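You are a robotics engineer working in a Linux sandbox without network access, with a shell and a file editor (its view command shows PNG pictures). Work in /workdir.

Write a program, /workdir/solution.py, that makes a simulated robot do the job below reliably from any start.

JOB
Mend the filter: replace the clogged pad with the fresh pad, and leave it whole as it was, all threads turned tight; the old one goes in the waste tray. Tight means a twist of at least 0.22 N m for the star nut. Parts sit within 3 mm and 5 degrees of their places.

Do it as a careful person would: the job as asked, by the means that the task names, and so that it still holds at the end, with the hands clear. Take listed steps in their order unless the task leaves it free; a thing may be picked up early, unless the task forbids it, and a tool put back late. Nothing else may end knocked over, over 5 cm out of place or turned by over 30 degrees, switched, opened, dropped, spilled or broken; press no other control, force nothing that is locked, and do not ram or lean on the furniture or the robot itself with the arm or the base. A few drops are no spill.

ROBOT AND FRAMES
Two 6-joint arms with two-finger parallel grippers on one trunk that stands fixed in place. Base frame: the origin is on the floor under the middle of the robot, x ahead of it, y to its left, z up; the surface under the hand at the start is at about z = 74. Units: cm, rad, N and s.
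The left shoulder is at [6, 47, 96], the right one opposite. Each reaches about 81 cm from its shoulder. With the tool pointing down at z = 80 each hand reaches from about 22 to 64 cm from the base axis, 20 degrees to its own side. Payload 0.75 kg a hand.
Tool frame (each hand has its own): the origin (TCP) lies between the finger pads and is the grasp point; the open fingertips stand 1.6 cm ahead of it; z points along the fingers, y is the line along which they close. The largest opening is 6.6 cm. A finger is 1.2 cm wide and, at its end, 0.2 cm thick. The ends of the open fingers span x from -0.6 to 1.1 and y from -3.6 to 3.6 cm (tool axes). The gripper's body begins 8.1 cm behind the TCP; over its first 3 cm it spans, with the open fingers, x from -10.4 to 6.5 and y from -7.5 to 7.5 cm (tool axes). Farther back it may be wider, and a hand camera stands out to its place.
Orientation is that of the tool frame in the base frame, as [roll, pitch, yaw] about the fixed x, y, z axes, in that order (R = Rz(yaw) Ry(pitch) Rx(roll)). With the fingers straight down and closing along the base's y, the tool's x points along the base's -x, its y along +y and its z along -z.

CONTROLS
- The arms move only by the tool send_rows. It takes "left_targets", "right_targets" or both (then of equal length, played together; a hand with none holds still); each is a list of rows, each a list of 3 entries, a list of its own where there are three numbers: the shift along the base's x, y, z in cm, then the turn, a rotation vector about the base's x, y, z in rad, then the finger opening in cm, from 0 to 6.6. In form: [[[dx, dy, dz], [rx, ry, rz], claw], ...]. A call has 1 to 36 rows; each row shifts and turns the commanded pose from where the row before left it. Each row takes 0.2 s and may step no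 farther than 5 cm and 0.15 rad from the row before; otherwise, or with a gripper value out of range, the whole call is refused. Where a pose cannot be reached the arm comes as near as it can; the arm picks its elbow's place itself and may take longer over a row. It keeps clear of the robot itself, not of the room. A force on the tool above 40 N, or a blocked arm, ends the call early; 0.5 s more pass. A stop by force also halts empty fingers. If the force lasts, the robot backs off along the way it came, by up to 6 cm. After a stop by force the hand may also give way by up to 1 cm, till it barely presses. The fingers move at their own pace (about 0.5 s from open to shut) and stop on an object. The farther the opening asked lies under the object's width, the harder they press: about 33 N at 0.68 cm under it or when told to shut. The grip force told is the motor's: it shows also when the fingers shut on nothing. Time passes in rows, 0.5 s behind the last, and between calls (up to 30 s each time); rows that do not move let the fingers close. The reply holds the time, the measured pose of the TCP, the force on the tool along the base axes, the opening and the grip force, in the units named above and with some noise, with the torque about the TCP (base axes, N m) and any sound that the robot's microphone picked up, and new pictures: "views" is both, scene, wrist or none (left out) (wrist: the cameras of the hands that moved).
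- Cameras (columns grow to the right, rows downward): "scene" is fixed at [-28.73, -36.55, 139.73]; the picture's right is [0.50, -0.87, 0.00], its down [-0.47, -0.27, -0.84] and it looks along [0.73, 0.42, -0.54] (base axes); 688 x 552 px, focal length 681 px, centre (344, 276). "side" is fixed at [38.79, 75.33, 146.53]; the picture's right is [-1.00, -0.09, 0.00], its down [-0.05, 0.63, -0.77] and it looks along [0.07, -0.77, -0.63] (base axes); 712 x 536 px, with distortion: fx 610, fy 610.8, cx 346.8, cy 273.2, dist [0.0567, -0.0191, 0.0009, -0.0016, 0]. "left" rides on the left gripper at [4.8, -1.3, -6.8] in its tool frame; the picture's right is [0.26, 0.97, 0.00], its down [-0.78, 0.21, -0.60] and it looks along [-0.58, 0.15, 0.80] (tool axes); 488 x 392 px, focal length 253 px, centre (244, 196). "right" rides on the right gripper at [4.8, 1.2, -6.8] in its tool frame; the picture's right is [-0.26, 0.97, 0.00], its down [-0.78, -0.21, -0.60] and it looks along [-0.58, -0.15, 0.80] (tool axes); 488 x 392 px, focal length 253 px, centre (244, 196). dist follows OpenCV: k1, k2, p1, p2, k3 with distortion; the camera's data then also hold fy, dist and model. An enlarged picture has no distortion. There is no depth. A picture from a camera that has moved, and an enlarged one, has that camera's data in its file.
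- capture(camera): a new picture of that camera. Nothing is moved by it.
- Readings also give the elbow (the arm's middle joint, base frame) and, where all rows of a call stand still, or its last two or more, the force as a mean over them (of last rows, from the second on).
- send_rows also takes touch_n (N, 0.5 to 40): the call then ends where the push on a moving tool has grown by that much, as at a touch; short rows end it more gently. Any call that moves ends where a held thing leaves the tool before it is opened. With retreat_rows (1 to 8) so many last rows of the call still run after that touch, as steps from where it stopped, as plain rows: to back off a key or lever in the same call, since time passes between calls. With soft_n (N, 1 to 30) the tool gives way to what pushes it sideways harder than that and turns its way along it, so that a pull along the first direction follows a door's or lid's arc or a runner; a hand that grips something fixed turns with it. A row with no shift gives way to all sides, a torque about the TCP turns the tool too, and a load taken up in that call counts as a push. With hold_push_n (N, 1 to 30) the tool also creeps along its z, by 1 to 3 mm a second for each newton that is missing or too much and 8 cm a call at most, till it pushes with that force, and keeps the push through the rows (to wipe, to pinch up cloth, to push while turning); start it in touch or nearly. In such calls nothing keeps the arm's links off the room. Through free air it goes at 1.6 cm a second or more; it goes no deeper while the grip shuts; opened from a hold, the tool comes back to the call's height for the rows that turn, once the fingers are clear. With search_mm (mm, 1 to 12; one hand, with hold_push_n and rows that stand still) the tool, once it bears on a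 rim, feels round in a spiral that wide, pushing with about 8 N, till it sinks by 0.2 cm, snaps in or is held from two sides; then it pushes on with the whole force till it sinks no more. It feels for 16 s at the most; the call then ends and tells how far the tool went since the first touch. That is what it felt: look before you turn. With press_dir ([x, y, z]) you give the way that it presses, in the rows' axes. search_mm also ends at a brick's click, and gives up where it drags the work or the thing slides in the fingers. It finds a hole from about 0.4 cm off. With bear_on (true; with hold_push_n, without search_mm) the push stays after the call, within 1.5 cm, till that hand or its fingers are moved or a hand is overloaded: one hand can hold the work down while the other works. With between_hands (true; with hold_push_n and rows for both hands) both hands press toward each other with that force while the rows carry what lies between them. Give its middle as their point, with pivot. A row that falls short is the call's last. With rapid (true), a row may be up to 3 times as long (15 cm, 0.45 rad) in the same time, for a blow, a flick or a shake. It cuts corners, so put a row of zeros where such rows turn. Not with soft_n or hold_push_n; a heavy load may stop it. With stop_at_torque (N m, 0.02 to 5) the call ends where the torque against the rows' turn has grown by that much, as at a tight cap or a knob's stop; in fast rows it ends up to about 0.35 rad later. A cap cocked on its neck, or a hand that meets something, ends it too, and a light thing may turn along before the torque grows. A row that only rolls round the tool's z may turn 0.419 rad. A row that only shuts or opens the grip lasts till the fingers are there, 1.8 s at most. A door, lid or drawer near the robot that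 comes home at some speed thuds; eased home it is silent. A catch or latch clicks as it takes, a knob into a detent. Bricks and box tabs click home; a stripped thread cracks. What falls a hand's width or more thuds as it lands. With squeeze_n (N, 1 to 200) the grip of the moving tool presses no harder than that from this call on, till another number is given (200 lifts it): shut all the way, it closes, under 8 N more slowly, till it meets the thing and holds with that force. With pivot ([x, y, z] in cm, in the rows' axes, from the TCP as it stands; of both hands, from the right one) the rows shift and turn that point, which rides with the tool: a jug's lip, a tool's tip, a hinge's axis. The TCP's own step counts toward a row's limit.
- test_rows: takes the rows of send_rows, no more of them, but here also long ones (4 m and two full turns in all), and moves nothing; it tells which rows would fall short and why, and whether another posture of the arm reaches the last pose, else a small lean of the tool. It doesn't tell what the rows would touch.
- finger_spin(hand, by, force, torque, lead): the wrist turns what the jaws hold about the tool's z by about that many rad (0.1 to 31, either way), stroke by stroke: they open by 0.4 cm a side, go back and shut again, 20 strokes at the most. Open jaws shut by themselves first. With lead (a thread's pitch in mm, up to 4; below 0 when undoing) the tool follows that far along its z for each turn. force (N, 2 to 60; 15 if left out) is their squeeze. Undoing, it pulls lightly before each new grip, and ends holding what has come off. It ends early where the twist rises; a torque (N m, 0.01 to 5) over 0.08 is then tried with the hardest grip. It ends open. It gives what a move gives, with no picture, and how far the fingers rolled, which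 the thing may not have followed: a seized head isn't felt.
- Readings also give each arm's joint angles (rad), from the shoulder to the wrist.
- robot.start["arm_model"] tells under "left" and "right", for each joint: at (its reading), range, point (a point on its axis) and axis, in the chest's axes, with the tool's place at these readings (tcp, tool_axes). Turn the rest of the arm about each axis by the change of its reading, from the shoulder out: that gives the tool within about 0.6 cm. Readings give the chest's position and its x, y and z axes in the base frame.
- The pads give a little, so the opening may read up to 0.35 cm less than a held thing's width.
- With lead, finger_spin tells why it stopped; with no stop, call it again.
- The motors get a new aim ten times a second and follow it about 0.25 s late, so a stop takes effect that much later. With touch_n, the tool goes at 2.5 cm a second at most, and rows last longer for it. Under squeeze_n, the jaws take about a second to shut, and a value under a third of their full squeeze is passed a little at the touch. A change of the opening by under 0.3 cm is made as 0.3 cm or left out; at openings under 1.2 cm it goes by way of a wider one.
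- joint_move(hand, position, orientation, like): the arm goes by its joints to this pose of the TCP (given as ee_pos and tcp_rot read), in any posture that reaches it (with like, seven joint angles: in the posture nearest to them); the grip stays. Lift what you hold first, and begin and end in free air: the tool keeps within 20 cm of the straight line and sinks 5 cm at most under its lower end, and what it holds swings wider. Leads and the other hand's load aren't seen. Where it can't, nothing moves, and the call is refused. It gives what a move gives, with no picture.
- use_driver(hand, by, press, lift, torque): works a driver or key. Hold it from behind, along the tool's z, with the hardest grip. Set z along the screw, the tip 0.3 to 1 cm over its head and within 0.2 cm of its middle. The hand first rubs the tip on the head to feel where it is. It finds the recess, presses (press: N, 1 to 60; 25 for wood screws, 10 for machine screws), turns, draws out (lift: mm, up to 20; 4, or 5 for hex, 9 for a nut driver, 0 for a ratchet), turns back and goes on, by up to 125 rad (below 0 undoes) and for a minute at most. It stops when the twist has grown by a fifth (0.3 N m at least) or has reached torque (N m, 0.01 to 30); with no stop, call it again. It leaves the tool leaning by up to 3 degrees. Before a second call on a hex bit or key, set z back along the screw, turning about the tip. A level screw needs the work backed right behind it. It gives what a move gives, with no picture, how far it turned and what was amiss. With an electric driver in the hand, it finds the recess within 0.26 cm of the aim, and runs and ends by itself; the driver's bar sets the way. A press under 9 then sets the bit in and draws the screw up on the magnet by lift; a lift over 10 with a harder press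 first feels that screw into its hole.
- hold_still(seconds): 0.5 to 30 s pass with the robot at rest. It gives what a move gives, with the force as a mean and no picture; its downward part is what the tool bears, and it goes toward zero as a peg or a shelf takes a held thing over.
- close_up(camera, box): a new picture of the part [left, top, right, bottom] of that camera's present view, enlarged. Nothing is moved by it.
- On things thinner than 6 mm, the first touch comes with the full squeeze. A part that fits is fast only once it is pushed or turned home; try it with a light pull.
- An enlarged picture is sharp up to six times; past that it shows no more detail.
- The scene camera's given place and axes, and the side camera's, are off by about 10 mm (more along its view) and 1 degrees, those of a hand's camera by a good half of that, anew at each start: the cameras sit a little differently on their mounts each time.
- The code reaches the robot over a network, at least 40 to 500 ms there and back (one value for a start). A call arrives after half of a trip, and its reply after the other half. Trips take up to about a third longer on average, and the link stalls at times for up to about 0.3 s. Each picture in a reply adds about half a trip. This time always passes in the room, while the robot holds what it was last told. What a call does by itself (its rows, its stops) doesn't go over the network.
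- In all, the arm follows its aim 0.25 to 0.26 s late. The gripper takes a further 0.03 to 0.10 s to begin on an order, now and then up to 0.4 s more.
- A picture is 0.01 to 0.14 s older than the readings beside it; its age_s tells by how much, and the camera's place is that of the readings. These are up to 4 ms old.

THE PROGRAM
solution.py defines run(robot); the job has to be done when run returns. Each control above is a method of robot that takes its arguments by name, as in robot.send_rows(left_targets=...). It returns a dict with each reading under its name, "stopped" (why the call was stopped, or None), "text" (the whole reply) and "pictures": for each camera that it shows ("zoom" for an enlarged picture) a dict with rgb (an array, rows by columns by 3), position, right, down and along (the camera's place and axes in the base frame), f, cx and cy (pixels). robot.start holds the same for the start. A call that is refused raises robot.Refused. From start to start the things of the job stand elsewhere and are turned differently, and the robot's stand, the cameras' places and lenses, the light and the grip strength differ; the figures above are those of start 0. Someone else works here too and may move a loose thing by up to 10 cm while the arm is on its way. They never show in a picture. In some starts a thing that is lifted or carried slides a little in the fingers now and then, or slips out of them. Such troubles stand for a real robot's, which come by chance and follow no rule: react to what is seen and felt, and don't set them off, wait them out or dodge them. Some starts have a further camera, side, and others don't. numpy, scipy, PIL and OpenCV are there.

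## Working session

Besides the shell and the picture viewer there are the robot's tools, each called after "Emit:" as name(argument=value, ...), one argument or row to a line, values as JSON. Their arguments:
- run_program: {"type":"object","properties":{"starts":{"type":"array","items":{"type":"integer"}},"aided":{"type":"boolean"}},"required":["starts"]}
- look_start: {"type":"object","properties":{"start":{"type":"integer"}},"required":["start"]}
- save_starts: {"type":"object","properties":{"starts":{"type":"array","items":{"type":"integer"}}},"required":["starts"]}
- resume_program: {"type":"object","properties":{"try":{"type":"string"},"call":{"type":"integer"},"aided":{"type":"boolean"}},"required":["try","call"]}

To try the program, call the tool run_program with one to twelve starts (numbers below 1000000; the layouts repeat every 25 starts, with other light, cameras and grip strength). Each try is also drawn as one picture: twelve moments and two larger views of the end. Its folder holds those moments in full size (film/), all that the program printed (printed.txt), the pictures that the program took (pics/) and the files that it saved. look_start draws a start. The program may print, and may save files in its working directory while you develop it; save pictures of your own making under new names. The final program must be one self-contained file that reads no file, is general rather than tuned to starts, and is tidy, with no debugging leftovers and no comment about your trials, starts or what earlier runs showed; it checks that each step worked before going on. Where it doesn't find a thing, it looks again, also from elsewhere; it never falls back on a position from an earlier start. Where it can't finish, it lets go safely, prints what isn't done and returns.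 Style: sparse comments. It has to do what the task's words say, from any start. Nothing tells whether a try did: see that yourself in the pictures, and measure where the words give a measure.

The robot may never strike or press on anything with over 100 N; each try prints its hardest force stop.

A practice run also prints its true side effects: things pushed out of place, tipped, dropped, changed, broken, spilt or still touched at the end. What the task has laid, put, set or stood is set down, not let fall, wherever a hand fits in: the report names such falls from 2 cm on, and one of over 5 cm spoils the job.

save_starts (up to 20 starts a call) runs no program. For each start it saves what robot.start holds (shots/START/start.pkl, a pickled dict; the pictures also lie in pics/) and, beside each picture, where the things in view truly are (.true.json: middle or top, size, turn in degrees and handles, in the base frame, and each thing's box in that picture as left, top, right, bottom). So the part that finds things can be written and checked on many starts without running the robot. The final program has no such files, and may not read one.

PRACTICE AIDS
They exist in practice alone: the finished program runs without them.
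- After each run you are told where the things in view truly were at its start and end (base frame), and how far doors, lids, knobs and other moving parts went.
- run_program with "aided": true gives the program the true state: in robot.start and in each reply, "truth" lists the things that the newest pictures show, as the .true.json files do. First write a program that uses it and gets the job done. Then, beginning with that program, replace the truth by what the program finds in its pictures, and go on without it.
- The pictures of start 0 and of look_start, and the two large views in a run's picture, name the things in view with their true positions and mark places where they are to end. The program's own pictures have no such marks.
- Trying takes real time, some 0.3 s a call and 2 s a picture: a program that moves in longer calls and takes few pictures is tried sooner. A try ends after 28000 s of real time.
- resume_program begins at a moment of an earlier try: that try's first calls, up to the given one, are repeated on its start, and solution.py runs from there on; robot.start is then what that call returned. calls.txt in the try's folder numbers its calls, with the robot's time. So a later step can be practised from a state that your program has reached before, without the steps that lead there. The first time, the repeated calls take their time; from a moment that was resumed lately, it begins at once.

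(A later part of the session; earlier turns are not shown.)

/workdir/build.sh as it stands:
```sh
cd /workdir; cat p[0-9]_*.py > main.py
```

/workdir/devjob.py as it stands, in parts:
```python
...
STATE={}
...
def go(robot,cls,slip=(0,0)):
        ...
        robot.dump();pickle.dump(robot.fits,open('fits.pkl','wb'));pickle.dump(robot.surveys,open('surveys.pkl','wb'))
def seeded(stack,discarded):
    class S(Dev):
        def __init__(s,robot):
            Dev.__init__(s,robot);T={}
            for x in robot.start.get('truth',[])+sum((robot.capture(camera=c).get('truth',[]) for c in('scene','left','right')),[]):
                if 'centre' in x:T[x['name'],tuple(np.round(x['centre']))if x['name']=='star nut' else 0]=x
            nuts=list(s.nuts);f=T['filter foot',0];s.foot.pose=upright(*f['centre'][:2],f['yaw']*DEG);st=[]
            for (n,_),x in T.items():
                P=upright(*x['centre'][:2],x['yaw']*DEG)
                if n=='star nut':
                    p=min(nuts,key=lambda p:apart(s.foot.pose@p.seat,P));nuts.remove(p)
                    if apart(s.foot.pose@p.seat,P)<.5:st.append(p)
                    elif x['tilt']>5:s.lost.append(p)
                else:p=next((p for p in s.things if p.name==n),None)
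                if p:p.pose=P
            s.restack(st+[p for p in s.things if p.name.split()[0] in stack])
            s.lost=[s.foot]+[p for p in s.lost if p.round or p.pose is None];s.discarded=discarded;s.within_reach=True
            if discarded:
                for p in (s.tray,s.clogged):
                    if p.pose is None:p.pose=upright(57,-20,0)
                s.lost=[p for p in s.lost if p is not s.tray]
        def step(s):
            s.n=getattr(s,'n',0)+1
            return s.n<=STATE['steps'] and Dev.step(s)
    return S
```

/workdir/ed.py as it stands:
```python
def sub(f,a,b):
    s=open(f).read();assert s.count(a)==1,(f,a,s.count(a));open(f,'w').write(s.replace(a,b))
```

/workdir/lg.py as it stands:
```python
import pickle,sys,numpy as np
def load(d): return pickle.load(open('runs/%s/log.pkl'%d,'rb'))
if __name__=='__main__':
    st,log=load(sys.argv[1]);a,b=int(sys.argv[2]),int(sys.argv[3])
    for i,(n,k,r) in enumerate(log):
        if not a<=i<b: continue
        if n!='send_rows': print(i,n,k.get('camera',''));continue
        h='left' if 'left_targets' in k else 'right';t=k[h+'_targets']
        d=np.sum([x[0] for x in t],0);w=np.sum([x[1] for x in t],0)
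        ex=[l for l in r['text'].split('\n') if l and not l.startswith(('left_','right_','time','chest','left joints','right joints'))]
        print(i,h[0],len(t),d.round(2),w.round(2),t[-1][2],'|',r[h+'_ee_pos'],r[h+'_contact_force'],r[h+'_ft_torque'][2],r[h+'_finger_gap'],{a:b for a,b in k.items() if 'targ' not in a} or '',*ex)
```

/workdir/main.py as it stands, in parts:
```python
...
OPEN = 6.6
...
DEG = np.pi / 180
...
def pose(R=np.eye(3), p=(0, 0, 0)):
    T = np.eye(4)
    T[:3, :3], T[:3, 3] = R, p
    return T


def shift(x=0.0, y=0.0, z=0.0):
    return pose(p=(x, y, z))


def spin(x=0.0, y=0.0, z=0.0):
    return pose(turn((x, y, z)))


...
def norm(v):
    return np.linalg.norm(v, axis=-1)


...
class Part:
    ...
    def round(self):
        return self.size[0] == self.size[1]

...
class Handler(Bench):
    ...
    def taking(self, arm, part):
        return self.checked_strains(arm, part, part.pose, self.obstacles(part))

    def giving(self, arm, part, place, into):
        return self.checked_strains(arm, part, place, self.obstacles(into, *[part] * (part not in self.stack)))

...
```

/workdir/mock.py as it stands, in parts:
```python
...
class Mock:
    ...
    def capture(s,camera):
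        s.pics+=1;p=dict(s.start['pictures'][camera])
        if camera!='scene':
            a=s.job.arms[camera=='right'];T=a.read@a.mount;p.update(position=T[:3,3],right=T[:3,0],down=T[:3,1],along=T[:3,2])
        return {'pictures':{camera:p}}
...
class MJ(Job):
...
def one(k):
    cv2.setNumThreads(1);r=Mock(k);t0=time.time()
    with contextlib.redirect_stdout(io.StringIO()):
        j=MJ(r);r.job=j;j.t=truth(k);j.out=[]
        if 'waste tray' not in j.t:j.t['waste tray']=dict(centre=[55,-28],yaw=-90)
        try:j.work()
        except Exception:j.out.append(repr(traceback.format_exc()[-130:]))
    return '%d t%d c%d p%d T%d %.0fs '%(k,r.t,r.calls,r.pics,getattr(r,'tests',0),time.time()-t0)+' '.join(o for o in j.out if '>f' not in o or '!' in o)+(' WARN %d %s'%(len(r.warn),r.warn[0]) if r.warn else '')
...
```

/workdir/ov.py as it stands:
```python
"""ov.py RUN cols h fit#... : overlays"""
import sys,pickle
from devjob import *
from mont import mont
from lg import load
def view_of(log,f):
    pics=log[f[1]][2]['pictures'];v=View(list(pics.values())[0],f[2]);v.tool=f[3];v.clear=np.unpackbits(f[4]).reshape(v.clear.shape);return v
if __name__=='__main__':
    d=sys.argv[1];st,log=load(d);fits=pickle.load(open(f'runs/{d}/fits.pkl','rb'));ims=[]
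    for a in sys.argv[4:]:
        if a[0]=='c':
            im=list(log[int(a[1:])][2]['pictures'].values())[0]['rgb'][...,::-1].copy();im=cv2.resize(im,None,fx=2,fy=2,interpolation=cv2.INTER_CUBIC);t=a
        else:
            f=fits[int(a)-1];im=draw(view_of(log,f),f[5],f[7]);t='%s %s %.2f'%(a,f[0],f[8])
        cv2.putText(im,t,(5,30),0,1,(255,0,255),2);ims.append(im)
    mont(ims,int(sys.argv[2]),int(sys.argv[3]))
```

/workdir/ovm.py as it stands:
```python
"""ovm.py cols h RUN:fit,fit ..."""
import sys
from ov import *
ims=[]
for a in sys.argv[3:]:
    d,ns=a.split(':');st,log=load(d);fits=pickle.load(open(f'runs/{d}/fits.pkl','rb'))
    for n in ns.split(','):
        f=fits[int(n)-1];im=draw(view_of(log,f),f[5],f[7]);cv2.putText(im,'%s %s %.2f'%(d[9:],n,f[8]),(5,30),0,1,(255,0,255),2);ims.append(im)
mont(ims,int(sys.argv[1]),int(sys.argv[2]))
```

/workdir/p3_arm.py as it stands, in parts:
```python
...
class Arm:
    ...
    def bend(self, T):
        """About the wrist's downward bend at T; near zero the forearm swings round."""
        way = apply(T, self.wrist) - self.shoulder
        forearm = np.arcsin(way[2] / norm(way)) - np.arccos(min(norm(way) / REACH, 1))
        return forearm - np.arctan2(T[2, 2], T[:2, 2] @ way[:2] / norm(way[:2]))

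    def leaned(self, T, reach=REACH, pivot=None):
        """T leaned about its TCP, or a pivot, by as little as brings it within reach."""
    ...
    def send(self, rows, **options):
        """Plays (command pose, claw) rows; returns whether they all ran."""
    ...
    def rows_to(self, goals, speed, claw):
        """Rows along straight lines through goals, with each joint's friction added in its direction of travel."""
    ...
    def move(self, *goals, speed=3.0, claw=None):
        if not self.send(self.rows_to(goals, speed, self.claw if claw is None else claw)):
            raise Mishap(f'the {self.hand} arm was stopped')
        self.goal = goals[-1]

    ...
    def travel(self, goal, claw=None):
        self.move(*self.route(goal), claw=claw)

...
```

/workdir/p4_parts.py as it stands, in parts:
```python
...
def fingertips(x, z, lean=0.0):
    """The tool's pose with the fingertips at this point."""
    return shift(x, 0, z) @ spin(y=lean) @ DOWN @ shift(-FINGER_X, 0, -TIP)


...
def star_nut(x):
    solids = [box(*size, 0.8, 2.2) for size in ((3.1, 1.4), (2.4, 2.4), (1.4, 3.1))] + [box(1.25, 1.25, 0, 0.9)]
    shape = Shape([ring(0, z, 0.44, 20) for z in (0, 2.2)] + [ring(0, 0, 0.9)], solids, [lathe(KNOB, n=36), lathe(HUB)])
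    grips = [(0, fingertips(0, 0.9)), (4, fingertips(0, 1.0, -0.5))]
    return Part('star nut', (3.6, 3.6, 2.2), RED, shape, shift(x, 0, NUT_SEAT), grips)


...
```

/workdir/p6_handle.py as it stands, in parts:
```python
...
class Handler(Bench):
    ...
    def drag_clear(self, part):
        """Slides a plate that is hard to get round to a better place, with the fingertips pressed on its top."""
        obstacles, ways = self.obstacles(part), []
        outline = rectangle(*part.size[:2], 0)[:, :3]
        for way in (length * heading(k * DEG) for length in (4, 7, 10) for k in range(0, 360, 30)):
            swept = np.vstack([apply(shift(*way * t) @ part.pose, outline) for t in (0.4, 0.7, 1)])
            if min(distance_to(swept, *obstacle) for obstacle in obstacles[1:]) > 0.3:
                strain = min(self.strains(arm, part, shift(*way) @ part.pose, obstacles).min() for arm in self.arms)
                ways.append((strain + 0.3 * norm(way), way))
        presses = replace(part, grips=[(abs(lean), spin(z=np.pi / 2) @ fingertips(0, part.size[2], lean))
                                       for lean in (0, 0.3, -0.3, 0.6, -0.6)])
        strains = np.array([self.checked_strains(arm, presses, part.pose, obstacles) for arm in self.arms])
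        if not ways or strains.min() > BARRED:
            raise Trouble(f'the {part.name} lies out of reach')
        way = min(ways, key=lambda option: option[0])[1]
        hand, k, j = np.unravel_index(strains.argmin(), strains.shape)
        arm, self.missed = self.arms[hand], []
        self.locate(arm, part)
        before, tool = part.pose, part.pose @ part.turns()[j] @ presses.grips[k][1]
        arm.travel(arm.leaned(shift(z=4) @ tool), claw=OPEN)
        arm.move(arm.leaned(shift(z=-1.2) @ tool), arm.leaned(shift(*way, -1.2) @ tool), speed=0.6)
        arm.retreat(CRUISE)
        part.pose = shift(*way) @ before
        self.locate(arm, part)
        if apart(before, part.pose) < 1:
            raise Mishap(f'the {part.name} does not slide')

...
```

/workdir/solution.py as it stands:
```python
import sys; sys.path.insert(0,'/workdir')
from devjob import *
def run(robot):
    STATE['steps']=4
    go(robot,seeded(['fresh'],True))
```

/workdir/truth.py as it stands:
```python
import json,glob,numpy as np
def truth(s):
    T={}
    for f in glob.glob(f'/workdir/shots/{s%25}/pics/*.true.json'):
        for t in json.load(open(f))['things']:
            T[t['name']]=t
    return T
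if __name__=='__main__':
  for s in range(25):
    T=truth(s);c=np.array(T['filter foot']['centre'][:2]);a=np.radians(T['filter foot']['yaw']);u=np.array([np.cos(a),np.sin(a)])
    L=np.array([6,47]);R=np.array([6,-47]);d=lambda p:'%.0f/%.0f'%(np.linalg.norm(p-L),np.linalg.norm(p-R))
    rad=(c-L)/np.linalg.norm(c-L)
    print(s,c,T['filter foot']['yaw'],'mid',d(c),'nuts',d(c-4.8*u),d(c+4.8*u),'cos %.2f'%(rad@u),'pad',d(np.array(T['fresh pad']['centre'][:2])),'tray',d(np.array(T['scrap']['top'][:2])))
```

```bash
cd /workdir && cat > t10.py <<'E'
from mock import *
import mock
_b=MJ.best_grip
def bg(s,arm,part,place,into):
    r=_b(s,arm,part,place,into)
    if part.round and r[0]>3:print(part.pose[:3,3],s.taking(arm,part)[0],s.giving(arm,part,place,into)[0],arm.bend(part.pose@r[1]),file=sys.stderr)
    return r
MJ.best_grip=bg
print(one(7)[:100]);print(one(15)[:100])
E
python3 t10.py; sed -n '596,602p' runs/019_start3/calls.txt
```

```text
7 t908 c393 p128 T151 11s slide0.0 n[42. 30. 74.] n[30. 24. 74.] l:hea>52,30 l:coa>34,38 l:fee>50,44
15 t934 c395 p128 T95 11s slide0.0 n[36. 18. 74.] n[48. 30. 74.] l:hea>36,28 l:coa>48,40 l:fee>32,38
596 851.0 s test_rows
597 851.1 s test_rows
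598 851.3 s test_rows
599 851.5 s test_rows
600 851.7 s test_rows
601 858.9 s send_rows
602 859.1 s capture[30.  24.  73.7] [ 16.    6.6   8.8 107.3  16.1  16.2] [  0.4 100.6   0.5   0.2   0.    0.2] 0.5924679239342245
[30.  24.  73.7] [ 16.    6.6   8.8 107.3  16.1  16.2] [  0.4 100.6   0.5   0.2   0.    0.2] 0.5924679239342245
[36.  18.  73.7] [100.6  10.4  16.2  16.   16.2   7.2] [  0.3 100.6   0.5   0.3   0.1   0.1] 0.7662815736159915
[36.  18.  73.7] [100.6  10.4  16.2  16.   16.2   7.2] [  0.3 100.6   0.5   0.3   0.1   0.1] 0.7662815736159915
```

Emit:
resume_program(
  try="019_start3",
  call=544,
  aided=true,
)

```text
start 3: the program ran to its end; ended at 815 s after 1 calls; force stops 0; side effects: none; picture: runs/020_start3/film.png
truly, at the start (base frame, cm): filter foot middle [46.5, 17.5, 79.7], turned -54.0 degrees; fresh pad middle [37.9, -13.5, 74.4], turned -57.0 degrees; collector plate middle [46.5, 17.5, 79.1], turned -54.0 degrees; feed plate middle [46.5, 17.5, 80.5], turned -54.0 degrees; coarse pad middle [46.5, 17.5, 81.6], turned -54.0 degrees; head plate middle [46.5, 17.5, 83.9], turned -54.0 degrees; star nut middle [43.7, 21.3, 84.6], turned -54.0 degrees; star nut middle [49.4, 13.6, 84.6], turned -54.0 degrees; clogged pad middle [46.5, 17.5, 77.9], turned -54.0 degrees; scrap top [57.0, -15.0, 74.4], turned -90.0 degrees; waste tray middle [57.0, -15.0, 75.4], turned -90.0 degrees
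truly, at the end (base frame, cm): filter foot middle [46.4, 17.7, 79.7], turned -53.0 degrees; fresh pad middle [46.4, 17.6, 77.9], turned -54.0 degrees; collector plate middle [23.1, 32.8, 74.7], turned -81.0 degrees; feed plate middle [47.0, 47.5, 74.7], turned 1.0 degrees; coarse pad middle [28.4, 17.4, 74.4], turned -89.0 degrees; head plate middle [44.7, 37.3, 75.8], turned 0.0 degrees; star nut middle [54.5, 29.2, 75.1], turned 63.0 degrees; star nut middle [34.9, 29.0, 75.1], turned -135.0 degrees; clogged pad middle [57.1, -15.2, 74.8], turned -90.0 degrees; scrap top [57.0, -15.0, 74.4], turned -90.0 degrees
Crash Traceback (most recent call last): | KeyError: 'right'
```

```bash
cd /workdir && python3 - <<'E'
from ed import sub
sub('devjob.py','''def seeded(stack,discarded):
    class S(Dev):
        def __init__(s,robot):
''','''def seeded(stack,discarded,run):
    class S(Dev):
        def __init__(s,robot):
            st0=pickle.load(open('/workdir/runs/%s/log.pkl'%run,'rb'))[0]
            robot.start={**st0,**robot.hold_still(seconds=.5),'pictures':{c:robot.capture(camera=c)['pictures'][c] for c in('left','right')}}
            robot.start['truth']=[]
''')
sub('p4_parts.py','''    grips = [(0, fingertips(0, 0.9)), (4, fingertips(0, 1.0, -0.5))]
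''','''    grips = [(0, fingertips(0, 0.9)), (1, spin(z=30 * DEG) @ fingertips(0, 0.9)), (4, fingertips(0, 1.0, -0.5))]
''')
E
sh build.sh; sed -i "s/seeded(\['fresh'\],True)/seeded(['fresh'],True,'019_start3')/" solution.py
```

```text
(no output)
```

Emit:
resume_program(
  try="019_start3",
  call=544,
  aided=true,
)

```text
start 3: the program ran to its end; ended at 946 s after 218 calls; force stops 3, the hardest at 58 N; side effects: none; picture: runs/021_start3/film.png
truly, at the start (base frame, cm): filter foot middle [46.5, 17.5, 79.7], turned -54.0 degrees; fresh pad middle [37.9, -13.5, 74.4], turned -57.0 degrees; collector plate middle [46.5, 17.5, 79.1], turned -54.0 degrees; feed plate middle [46.5, 17.5, 80.5], turned -54.0 degrees; coarse pad middle [46.5, 17.5, 81.6], turned -54.0 degrees; head plate middle [46.5, 17.5, 83.9], turned -54.0 degrees; star nut middle [43.7, 21.3, 84.6], turned -54.0 degrees; star nut middle [49.4, 13.6, 84.6], turned -54.0 degrees; clogged pad middle [46.5, 17.5, 77.9], turned -54.0 degrees; scrap top [57.0, -15.0, 74.4], turned -90.0 degrees; waste tray middle [57.0, -15.0, 75.4], turned -90.0 degrees
truly, at the end (base frame, cm): filter foot middle [46.4, 17.7, 79.7], turned -53.0 degrees; fresh pad middle [46.4, 17.6, 77.9], turned -54.0 degrees; collector plate middle [23.0, 32.9, 74.7], turned -81.0 degrees; feed plate middle [47.0, 47.5, 74.7], turned 1.0 degrees; coarse pad middle [28.4, 17.4, 74.4], turned -89.0 degrees; head plate middle [44.7, 37.3, 75.8], turned 0.0 degrees; star nut middle [54.5, 29.2, 75.1], turned 63.0 degrees; star nut middle [34.9, 29.0, 75.1], turned -135.0 degrees; clogged pad middle [57.1, -15.2, 74.8], turned -90.0 degrees; scrap top [57.0, -15.0, 74.4], turned -90.0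 degrees
left arm was stopped. | left arm was stopped. | left arm was stopped. | The filter has the fresh pad and tight nuts;
```

```bash
cd /workdir && grep -v "^       \|fit#" runs/021_start3/trace.txt | cut -c1-260 | head -14; n=$(grep -m1 '!! c' runs/021_start3/trace.txt | sed 's/.*!! c\([0-9]*\).*/\1/'); python3 lg.py 021_start3 $((n-4)) $((n+3)) | cut -c1-250; python3 - <<E
from lg import load
from main import *
st,log=load('021_start3')
for n,k,r in log[$n-2:$n]:print(len(k['left_targets']),Rotation.from_euler('xyz',r['left_tcp_rot']).as_matrix().round(2).T.tolist(),r['left_joint angles'],r['text'][:600])
E
```

```text
find c8 filter
calibrate c10 left filter
   cal [ 0.   -0.24  0.47 -2.42  1.31  0.02] [ 0.   -0.01 -0.   -0.06  0.43 -0.18] [0.89 1.03 0.8  0.57 0.86 0.8 ] 2
drag_clear c71 collector plate
Trying again: the left arm was stopped.
recover c83
   !! c83 stopped in row 10 (left hand): the force on the tool passed its limit at 54 N (the readings are from after the stop); the commanded pose is now the measured one []
drag_clear c136 collector plate
Trying again: the left arm was stopped.
recover c148
   !! c148 stopped in row 10 (left hand): the force on the tool passed its limit at 46 N (the readings are from after the stop); the commanded pose is now the measured one []
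drag_clear c201 collector plate
Trying again: the left arm was stopped.
recover c213
79 l 24 [-27.84  17.16  -4.48] [-0.06  0.16  2.54] 6.6 | [20.22, 34.14, 91.57] [3.1, -2.4, 0.5] -0.09 6.6 
80 capture left
81 l 30 [  3.11  -1.61 -10.87] [-0.3   0.09 -2.26] 6.6 | [23.36, 32.51, 80.91] [1.3, -0.6, 3.4] 0.02 6.6 
82 l 25 [ 6.87  3.58 -5.12] [ 0.01 -0.02 -0.  ] 6.6 | [23.54, 32.47, 77.12] [-0.2, -0.1, 6.0] -0.06 6.6  stops so far: 1, the hardest at 54 N stopped in row 10 (left hand): the force on the tool passed its limit at 54 N (the readings are from after t
83 capture scene
84 l 9 [ 0.49 -0.61 14.08] [-0.04 -0.03 -0.01] 6.6 | [23.95, 31.9, 90.95] [0.1, 0.3, -4.0] -0.06 6.6  stops so far: 1, the hardest at 54 N
85 joint_move 
30 [[0.94, 0.17, -0.29], [0.19, -0.98, 0.04], [-0.27, -0.09, -0.96]] [0.508, 0.122, 0.0, 2.435, 0.298, 0.808, -2.683] time: 872.5
left_ee_pos: [23.36, 32.51, 80.91]
left_tcp_rot: [3.1, 0.29, 0.178]
left_contact_force: [1.3, -0.6, 3.4]
left_mean force: [0.54, -1.31, 1.94]
left_ft_torque: [0.06, 0.06, 0.02]
left_finger_gap: 6.6
left_grasp_force: 0.1
left_joint angles: [0.508, 0.122, 0.0, 2.435, 0.298, 0.808, -2.683]
left_elbow: [14.39, 42.42, 125.11]
right_ee_pos: [28.14, -41.73, 101.06]
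right_tcp_rot: [3.11, 0.091, -2.932]
right_contact_force: [0.5, -0.2, 0.6]
right_mean force: [0.47, 0.18, -0.21]
right_ft_torque: [0.02, -0.04, -0.02]
right_finger_gap: 6.6
right_grasp_force: 0.0
right_joint angles: [0.206, -0.
25 [[0.94, 0.17, -0.28], [0.19, -0.98, 0.04], [-0.27, -0.09, -0.96]] [0.51, 0.262, 0.0, 2.44, 0.342, 0.667, -2.74] time: 875.3
left_ee_pos: [23.54, 32.47, 77.12]
left_tcp_rot: [3.105, 0.286, 0.182]
left_contact_force: [-0.2, -0.1, 6.0]
left_ft_torque: [0.21, -0.08, -0.06]
left_finger_gap: 6.6
left_grasp_force: 0.0
left_joint angles: [0.51, 0.262, 0.0, 2.44, 0.342, 0.667, -2.74]
left_elbow: [17.8, 40.41, 123.4]
right_ee_pos: [28.14, -41.73, 101.06]
right_tcp_rot: [3.11, 0.091, -2.932]
right_contact_force: [-0.2, -0.4, 0.3]
right_ft_torque: [0.0, 0.05, -0.01]
right_finger_gap: 6.6
right_grasp_force: 0.0
right_joint angles: [0.206, -0.485, 0.0, 2.203, 0.033, 1.335, -0.012]
right_elbow: [-2.5, -48.78, 125.3]
l
```

```bash
cd /workdir && cat > mf.py <<'E'
"""mf.py NNN : biggest forces"""
import glob,sys,re,numpy as np
from lg import load
out=[]
for d in sorted(glob.glob('runs/%s_start*'%sys.argv[1])):
    st,log=load(d[5:]);marks=[(int(m.group(2)),m.group(1)+m.group(3)[:22]) for m in re.finditer(r'^([a-z_]+) c(\d+)(.*)$',open(d+'/trace.txt').read(),re.M)]
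    for i,(n,k,r) in enumerate(log):
        if n=='send_rows':
            h='left' if 'left_targets' in k else 'right';F=np.array(r[h+'_contact_force'])
            out.append((np.linalg.norm(F),d[9:],i,F,np.round(r[h+'_ee_pos']),[m for c,m in marks if c<=i][-1:]))
out.sort(key=lambda o:-o[0])
for o in out[:int(sys.argv[2])]:print('%.0f'%o[0],*o[1:])
E
python3 mf.py 019 14
python3 - <<'E'
from ed import sub
sub('p6_handle.py','''        arm.travel(arm.leaned(shift(z=4) @ tool), claw=OPEN)
        arm.move(arm.leaned(shift(z=-1.2) @ tool), arm.leaned(shift(*way, -1.2) @ tool), speed=0.6)
''','''        arm.travel(arm.leaned(shift(z=3) @ tool), claw=OPEN)
        arm.move(arm.leaned(shift(z=0.5) @ tool), speed=0.6)
        arm.send([(arm.command, OPEN)] * 8 + arm.rows_to([shift(*way) @ arm.tool], 0.6, OPEN),
                 hold_push_n=4, press_dir=[0, 0, -1])
''')
E
sh build.sh
```

```text
32 start8 50 [ 25.1 -18.2  -6.3] [53. 14. 82.] ['bring_near']
31 start17 47 [ 20.5 -23.1  -4.3] [45.  6. 82.] ['bring_near']
30 start14 55 [17.  23.7 -7.3] [36. -3. 81.] ['bring_near']
29 start14 57 [ 14.3  23.  -10.1] [36. -4. 81.] ['bring_near']
28 start14 56 [15.2 21.9 -9.8] [36. -3. 81.] ['bring_near']
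24 start8 881 [-16.1  11.1 -14.1] [55. 17. 86.] ['screw_down star nut']
24 start17 998 [-13.2  15.1 -12.9] [43.  3. 86.] ['screw_down star nut']
23 start0 254 [-7.3  3.5 21.9] [30. 38. 76.] ['put left [32. 38. 74.]']
22 start17 48 [ 12.9 -13.9 -10.4] [45.  7. 82.] ['bring_near']
20 start14 726 [ -9.  -12.3 -13.7] [36.  1. 86.] ['screw_down star nut']
20 start0 217 [-0.6  2.  20.1] [31. 28. 76.] ['put left [32. 28. 74.]']
20 start8 920 [-11.7   8.  -14.4] [55. 17. 86.] ['screw_down star nut']
20 start8 51 [ 13.8 -11.7  -8.6] [52. 14. 81.] ['bring_near']
20 start12 274 [  0.7  -0.6 -19.7] [41. 23. 87.] ['unscrew star nut']
```

Emit:
resume_program(
  try="019_start3",
  call=544,
  aided=true,
)

```text
start 3: the program ran to its end; ended at 978 s after 182 calls; force stops 0; side effects: none; picture: runs/022_start3/film.png
truly, at the start (base frame, cm): filter foot middle [46.5, 17.5, 79.7], turned -54.0 degrees; fresh pad middle [37.9, -13.5, 74.4], turned -57.0 degrees; collector plate middle [46.5, 17.5, 79.1], turned -54.0 degrees; feed plate middle [46.5, 17.5, 80.5], turned -54.0 degrees; coarse pad middle [46.5, 17.5, 81.6], turned -54.0 degrees; head plate middle [46.5, 17.5, 83.9], turned -54.0 degrees; star nut middle [43.7, 21.3, 84.6], turned -54.0 degrees; star nut middle [49.4, 13.6, 84.6], turned -54.0 degrees; clogged pad middle [46.5, 17.5, 77.9], turned -54.0 degrees; scrap top [57.0, -15.0, 74.4], turned -90.0 degrees; waste tray middle [57.0, -15.0, 75.4], turned -90.0 degrees
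truly, at the end (base frame, cm): filter foot middle [46.3, 17.7, 79.7], turned -53.0 degrees; fresh pad middle [46.4, 17.6, 77.9], turned -54.0 degrees; collector plate middle [46.4, 17.6, 79.1], turned -52.0 degrees; feed plate middle [46.4, 17.8, 80.5], turned -53.0 degrees; coarse pad middle [28.4, 17.4, 74.4], turned -89.0 degrees; head plate middle [44.7, 37.3, 75.8], turned 0.0 degrees; star nut middle [54.5, 29.2, 75.1], turned 63.0 degrees; star nut middle [34.9, 29.0, 75.1], turned -135.0 degrees; clogged pad middle [57.1, -15.2, 74.8], turned -90.0 degrees; scrap top [57.0, -15.0, 74.4], turned -90.0 degrees; waste tray middle [57.0, -15.0, 75.4], turned -90.0 degrees; filter leaflet middle [87.4, 17.5, 87.3], turned -87.0 degrees
The filter has the fresh pad and tight nuts;
```

```bash
cd /workdir && grep -A9 "^drag_clear" runs/022_start3/trace.txt | cut -c1-160; python3 lg.py 022_start3 81 88 | cut -c1-200; python3 mf.py 022 3; cat > solution.py <<'E'
import sys; sys.path.insert(0,'/workdir')
from devjob import *
def run(robot):
    STATE['steps']=6
    go(robot,seeded(['clogged','collector','feed','coarse','head'],False,'019_start16'))
E
```

```text
drag_clear c71 collector plate
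  fit#15 c81 spot collector plate q0.85 s36 v1.00 [-0.3 -0.1 -0.3] [-0.59 -0.43 -0.21] 
  fit#16 c88 spot collector plate q0.12 s-12 v1.00 [ 0.1  0.2 -1.3] [-0.28  0.26 -0.04] TINT
  fit#17 c88 spot collector plate q0.12 s-12 v1.00 [ 0.1  0.2 -1.3] [-0.28  0.26 -0.04] TINT
  fit#18 c88 spot collector plate q0.89 s35 v0.90 [-0.3 -0.1  1.5] [ 0.29  0.06 -0.14] 
  fit#19 c88 spot collector plate q0.70 s20 v0.75 [-0.2  0.1  5.4] [ 0.24  0.12 -0.09] 
  fit#20 c88 spot collector plate q0.62 s20 v0.86 [-0.2  0.2 -6.2] [-0.08  0.07 -0.09] 
  fit#21 c88 spot collector plate q0.63 s17 v0.71 [-0.2  0.1 -2.2] [-0.1  -0.03 -0.08] 
  fit#22 c88 spot collector plate q0.20 s-6 v1.00 [-0.1  0.1 -1.6] [-0.16  0.5  -0.01] 
  fit#23 c88 spot collector plate q0.74 s6 v0.40 [ 0.   0.2 -2.9] [0.03 0.43 0.03] 
81 l 30 [  3.2   -1.58 -11.88] [-0.3   0.09 -2.26] 6.6 | [23.43, 32.48, 79.8] [1.5, -0.7, 3.5] 0.02 6.6 
82 l 7 [-0.07 -0.1  -2.55] [ 0.   -0.   -0.01] 6.6 | [23.56, 32.49, 77.4] [0.6, -0.2, 3.1] 0.04 6.6 
83 l 22 [7.13 3.54 0.36] [-0.   -0.02  0.  ] 6.6 | [30.07, 35.65, 77.12] [-4.9, 0.2, 6.8] 0.06 6.6 {'hold_push_n': 4, 'press_dir': [0, 0, -1]}
84 l 9 [ 0.14 -0.53 13.5 ] [-0.02 -0.02 -0.01] 6.6 | [30.4, 35.42, 89.92] [-1.4, 0.3, -2.8] 0.08 6.6 
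85 joint_move 
86 l 29 [-5.08  1.99  1.02] [ 0.29 -0.07  2.55] 6.6 | [25.7, 37.35, 91.31] [4.6, -0.4, -0.9] -0.04 6.6 
87 capture left
12 start3 144 [10.5 -5.7 -2.2] [45. 18. 87.] ['thread left [46.1 18.5 78.3]']
11 start3 13 [-8.7  5.1 -3.1] [ 48.  21. 101.] ['calibrate left filter']
10 start3 172 [ 8.3 -6.3 -0.7] [45. 19. 88.] ['thread left [46.2 18.5 79.7]']
```

Emit:
resume_program(
  try="019_start16",
  call=163,
  aided=true,
)

```text
start 16: the program ran to its end; ended at 441 s after 76 calls; force stops 0; side effects: none; picture: runs/023_start16/film.png
truly, at the start (base frame, cm): filter foot middle [54.9, 25.9, 79.7], turned -56.0 degrees; fresh pad middle [36.4, -2.5, 74.4], turned -56.0 degrees; collector plate middle [54.9, 25.9, 79.1], turned -56.0 degrees; feed plate middle [54.9, 25.9, 80.5], turned -56.0 degrees; coarse pad middle [54.9, 25.9, 81.6], turned -56.0 degrees; head plate middle [54.9, 25.9, 83.9], turned -56.0 degrees; star nut middle [52.2, 29.8, 84.6], turned -56.0 degrees; star nut middle [57.6, 21.9, 84.6], turned -56.0 degrees; clogged pad middle [54.9, 25.9, 77.9], turned -56.0 degrees; scrap top [52.0, -2.8, 74.4], turned -98.0 degrees; waste tray middle [52.0, -2.8, 75.4], turned -98.0 degrees
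truly, at the end (base frame, cm): filter foot middle [54.9, 25.8, 79.7], turned -56.0 degrees; fresh pad middle [36.4, -2.5, 74.4], turned -56.0 degrees; collector plate middle [54.9, 25.8, 79.1], turned -56.0 degrees; feed plate middle [54.9, 25.8, 80.5], turned -56.0 degrees; coarse pad middle [54.9, 25.8, 81.6], turned -56.0 degrees; head plate middle [54.9, 25.8, 83.9], turned -56.0 degrees; star nut middle [52.2, 29.8, 84.6], turned -55.0 degrees; star nut middle [43.4, 21.2, 75.1], turned 147.0 degrees; clogged pad middle [54.9, 25.8, 77.9], turned -56.0 degrees; scrap top [52.0, -2.8, 74.4], turned -98.0 degrees; waste tray middle [52.0, -2.8, 75.4], turned -98.0 degrees; filter leaflet middle [84.8, 18.7, 87.3], turned -85.0 degrees
The filter has the fresh pad and tight nuts;
```

```bash
cd /workdir && cat > final.sh <<'E'
cd /workdir; sh build.sh; grep -v '#DBG' main.py > solution.py
E
sh final.sh; python3 - <<'E'
import ast,re
src=open('solution.py').read();t=ast.parse(src)
print([(i+1,len(l)) for i,l in enumerate(src.split('\n')) if len(l)>120])
names=[n.name for n in ast.walk(t) if isinstance(n,(ast.FunctionDef,ast.ClassDef))]+[x.id for n in t.body if isinstance(n,ast.Assign) for tt in n.targets for x in ast.walk(tt) if isinstance(x,ast.Name)]+[a.asname or a.name for n in t.body if isinstance(n,(ast.Import,ast.ImportFrom)) for a in n.names]
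print([n for n in names if len(re.findall(r'\b%s\b'%n,src))<2], len(src.split('\n')))
E
```

```text
[(469, 122), (700, 124)]
['run', 'REVERSED'] 1573
```

```bash
cd /workdir; ls; cat final.sh; grep -n REVERSED p*_*.py; awk 'length>120{print FILENAME": "FNR": "$0}' solution.py p[0-9]_*.py
```

```text
__pycache__
build.sh
cal1.pkl
cal1.py
cal2.py
crop.py
dev.py
devjob.py
ed.py
exp.py
exp2.py
final.sh
fing.py
fr.py
fr2.py
fr3.py
fr4.py
gd.py
kin.py
lg.py
lib0.py
main.py
mf.py
mock.py
mont.py
orth.py
ov.py
ovm.py
p1_geo.py
p2_vis.py
p3_arm.py
p4_parts.py
p5_bench.py
p6_handle.py
p7_job.py
pics
rect.py
replay.py
runs
sb.py
shots
slips.py
solution.py
start0
summ.py
t1.py
t10.py
t2.py
t3.py
t4.py
t5.py
t6.py
t7.py
t8.py
t9.py
tr.py
truth.py
vis.py
cd /workdir; sh build.sh; grep -v '#DBG' main.py > solution.py
p1_geo.py:109:REVERSED = spin(z=np.pi)
solution.py: 469:             self.take(self.robot.joint_move(hand=self.hand, position=command[:3, 3].tolist(), orientation=angles.tolist(),
solution.py: 700:             points = np.array([(x, y, 1) for x in (-0.46, -0.34, 0.34, 0.46) for y in (-0.3, -0.17, 0.17, 0.3)]) * self.size
p3_arm.py: 110:             self.take(self.robot.joint_move(hand=self.hand, position=command[:3, 3].tolist(), orientation=angles.tolist(),
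p4_parts.py: 52:             points = np.array([(x, y, 1) for x in (-0.46, -0.34, 0.34, 0.46) for y in (-0.3, -0.17, 0.17, 0.3)]) * self.size
p7_job.py: 53:             print('   try', height, aside[:2, 3], arm.miss(goal(height))[0], arm.reply[arm.hand + '_contact_force'], self.robot.off(part.name))  #DBG
p7_job.py: 77:         print('   seat', arm.miss(goal(seat))[0], arm.reply[arm.hand + '_contact_force'], self.robot.off(part.name))  #DBG
p7_job.py: 129:         print('   halt', arm.reply['stopped'], '%.2f' % arm.twist(arm.tool), arm.reply[arm.hand + '_ft_torque'][2], [x[2] for x in self.robot.truth('star', 'filter f')])  #DBG
p7_job.py: 133:             print('     ', round(arm.twist(arm.tool), 3), arm.reply[arm.hand + '_ft_torque'][2], [x[2] for x in self.robot.truth('star', 'filter f')])  #DBG
```

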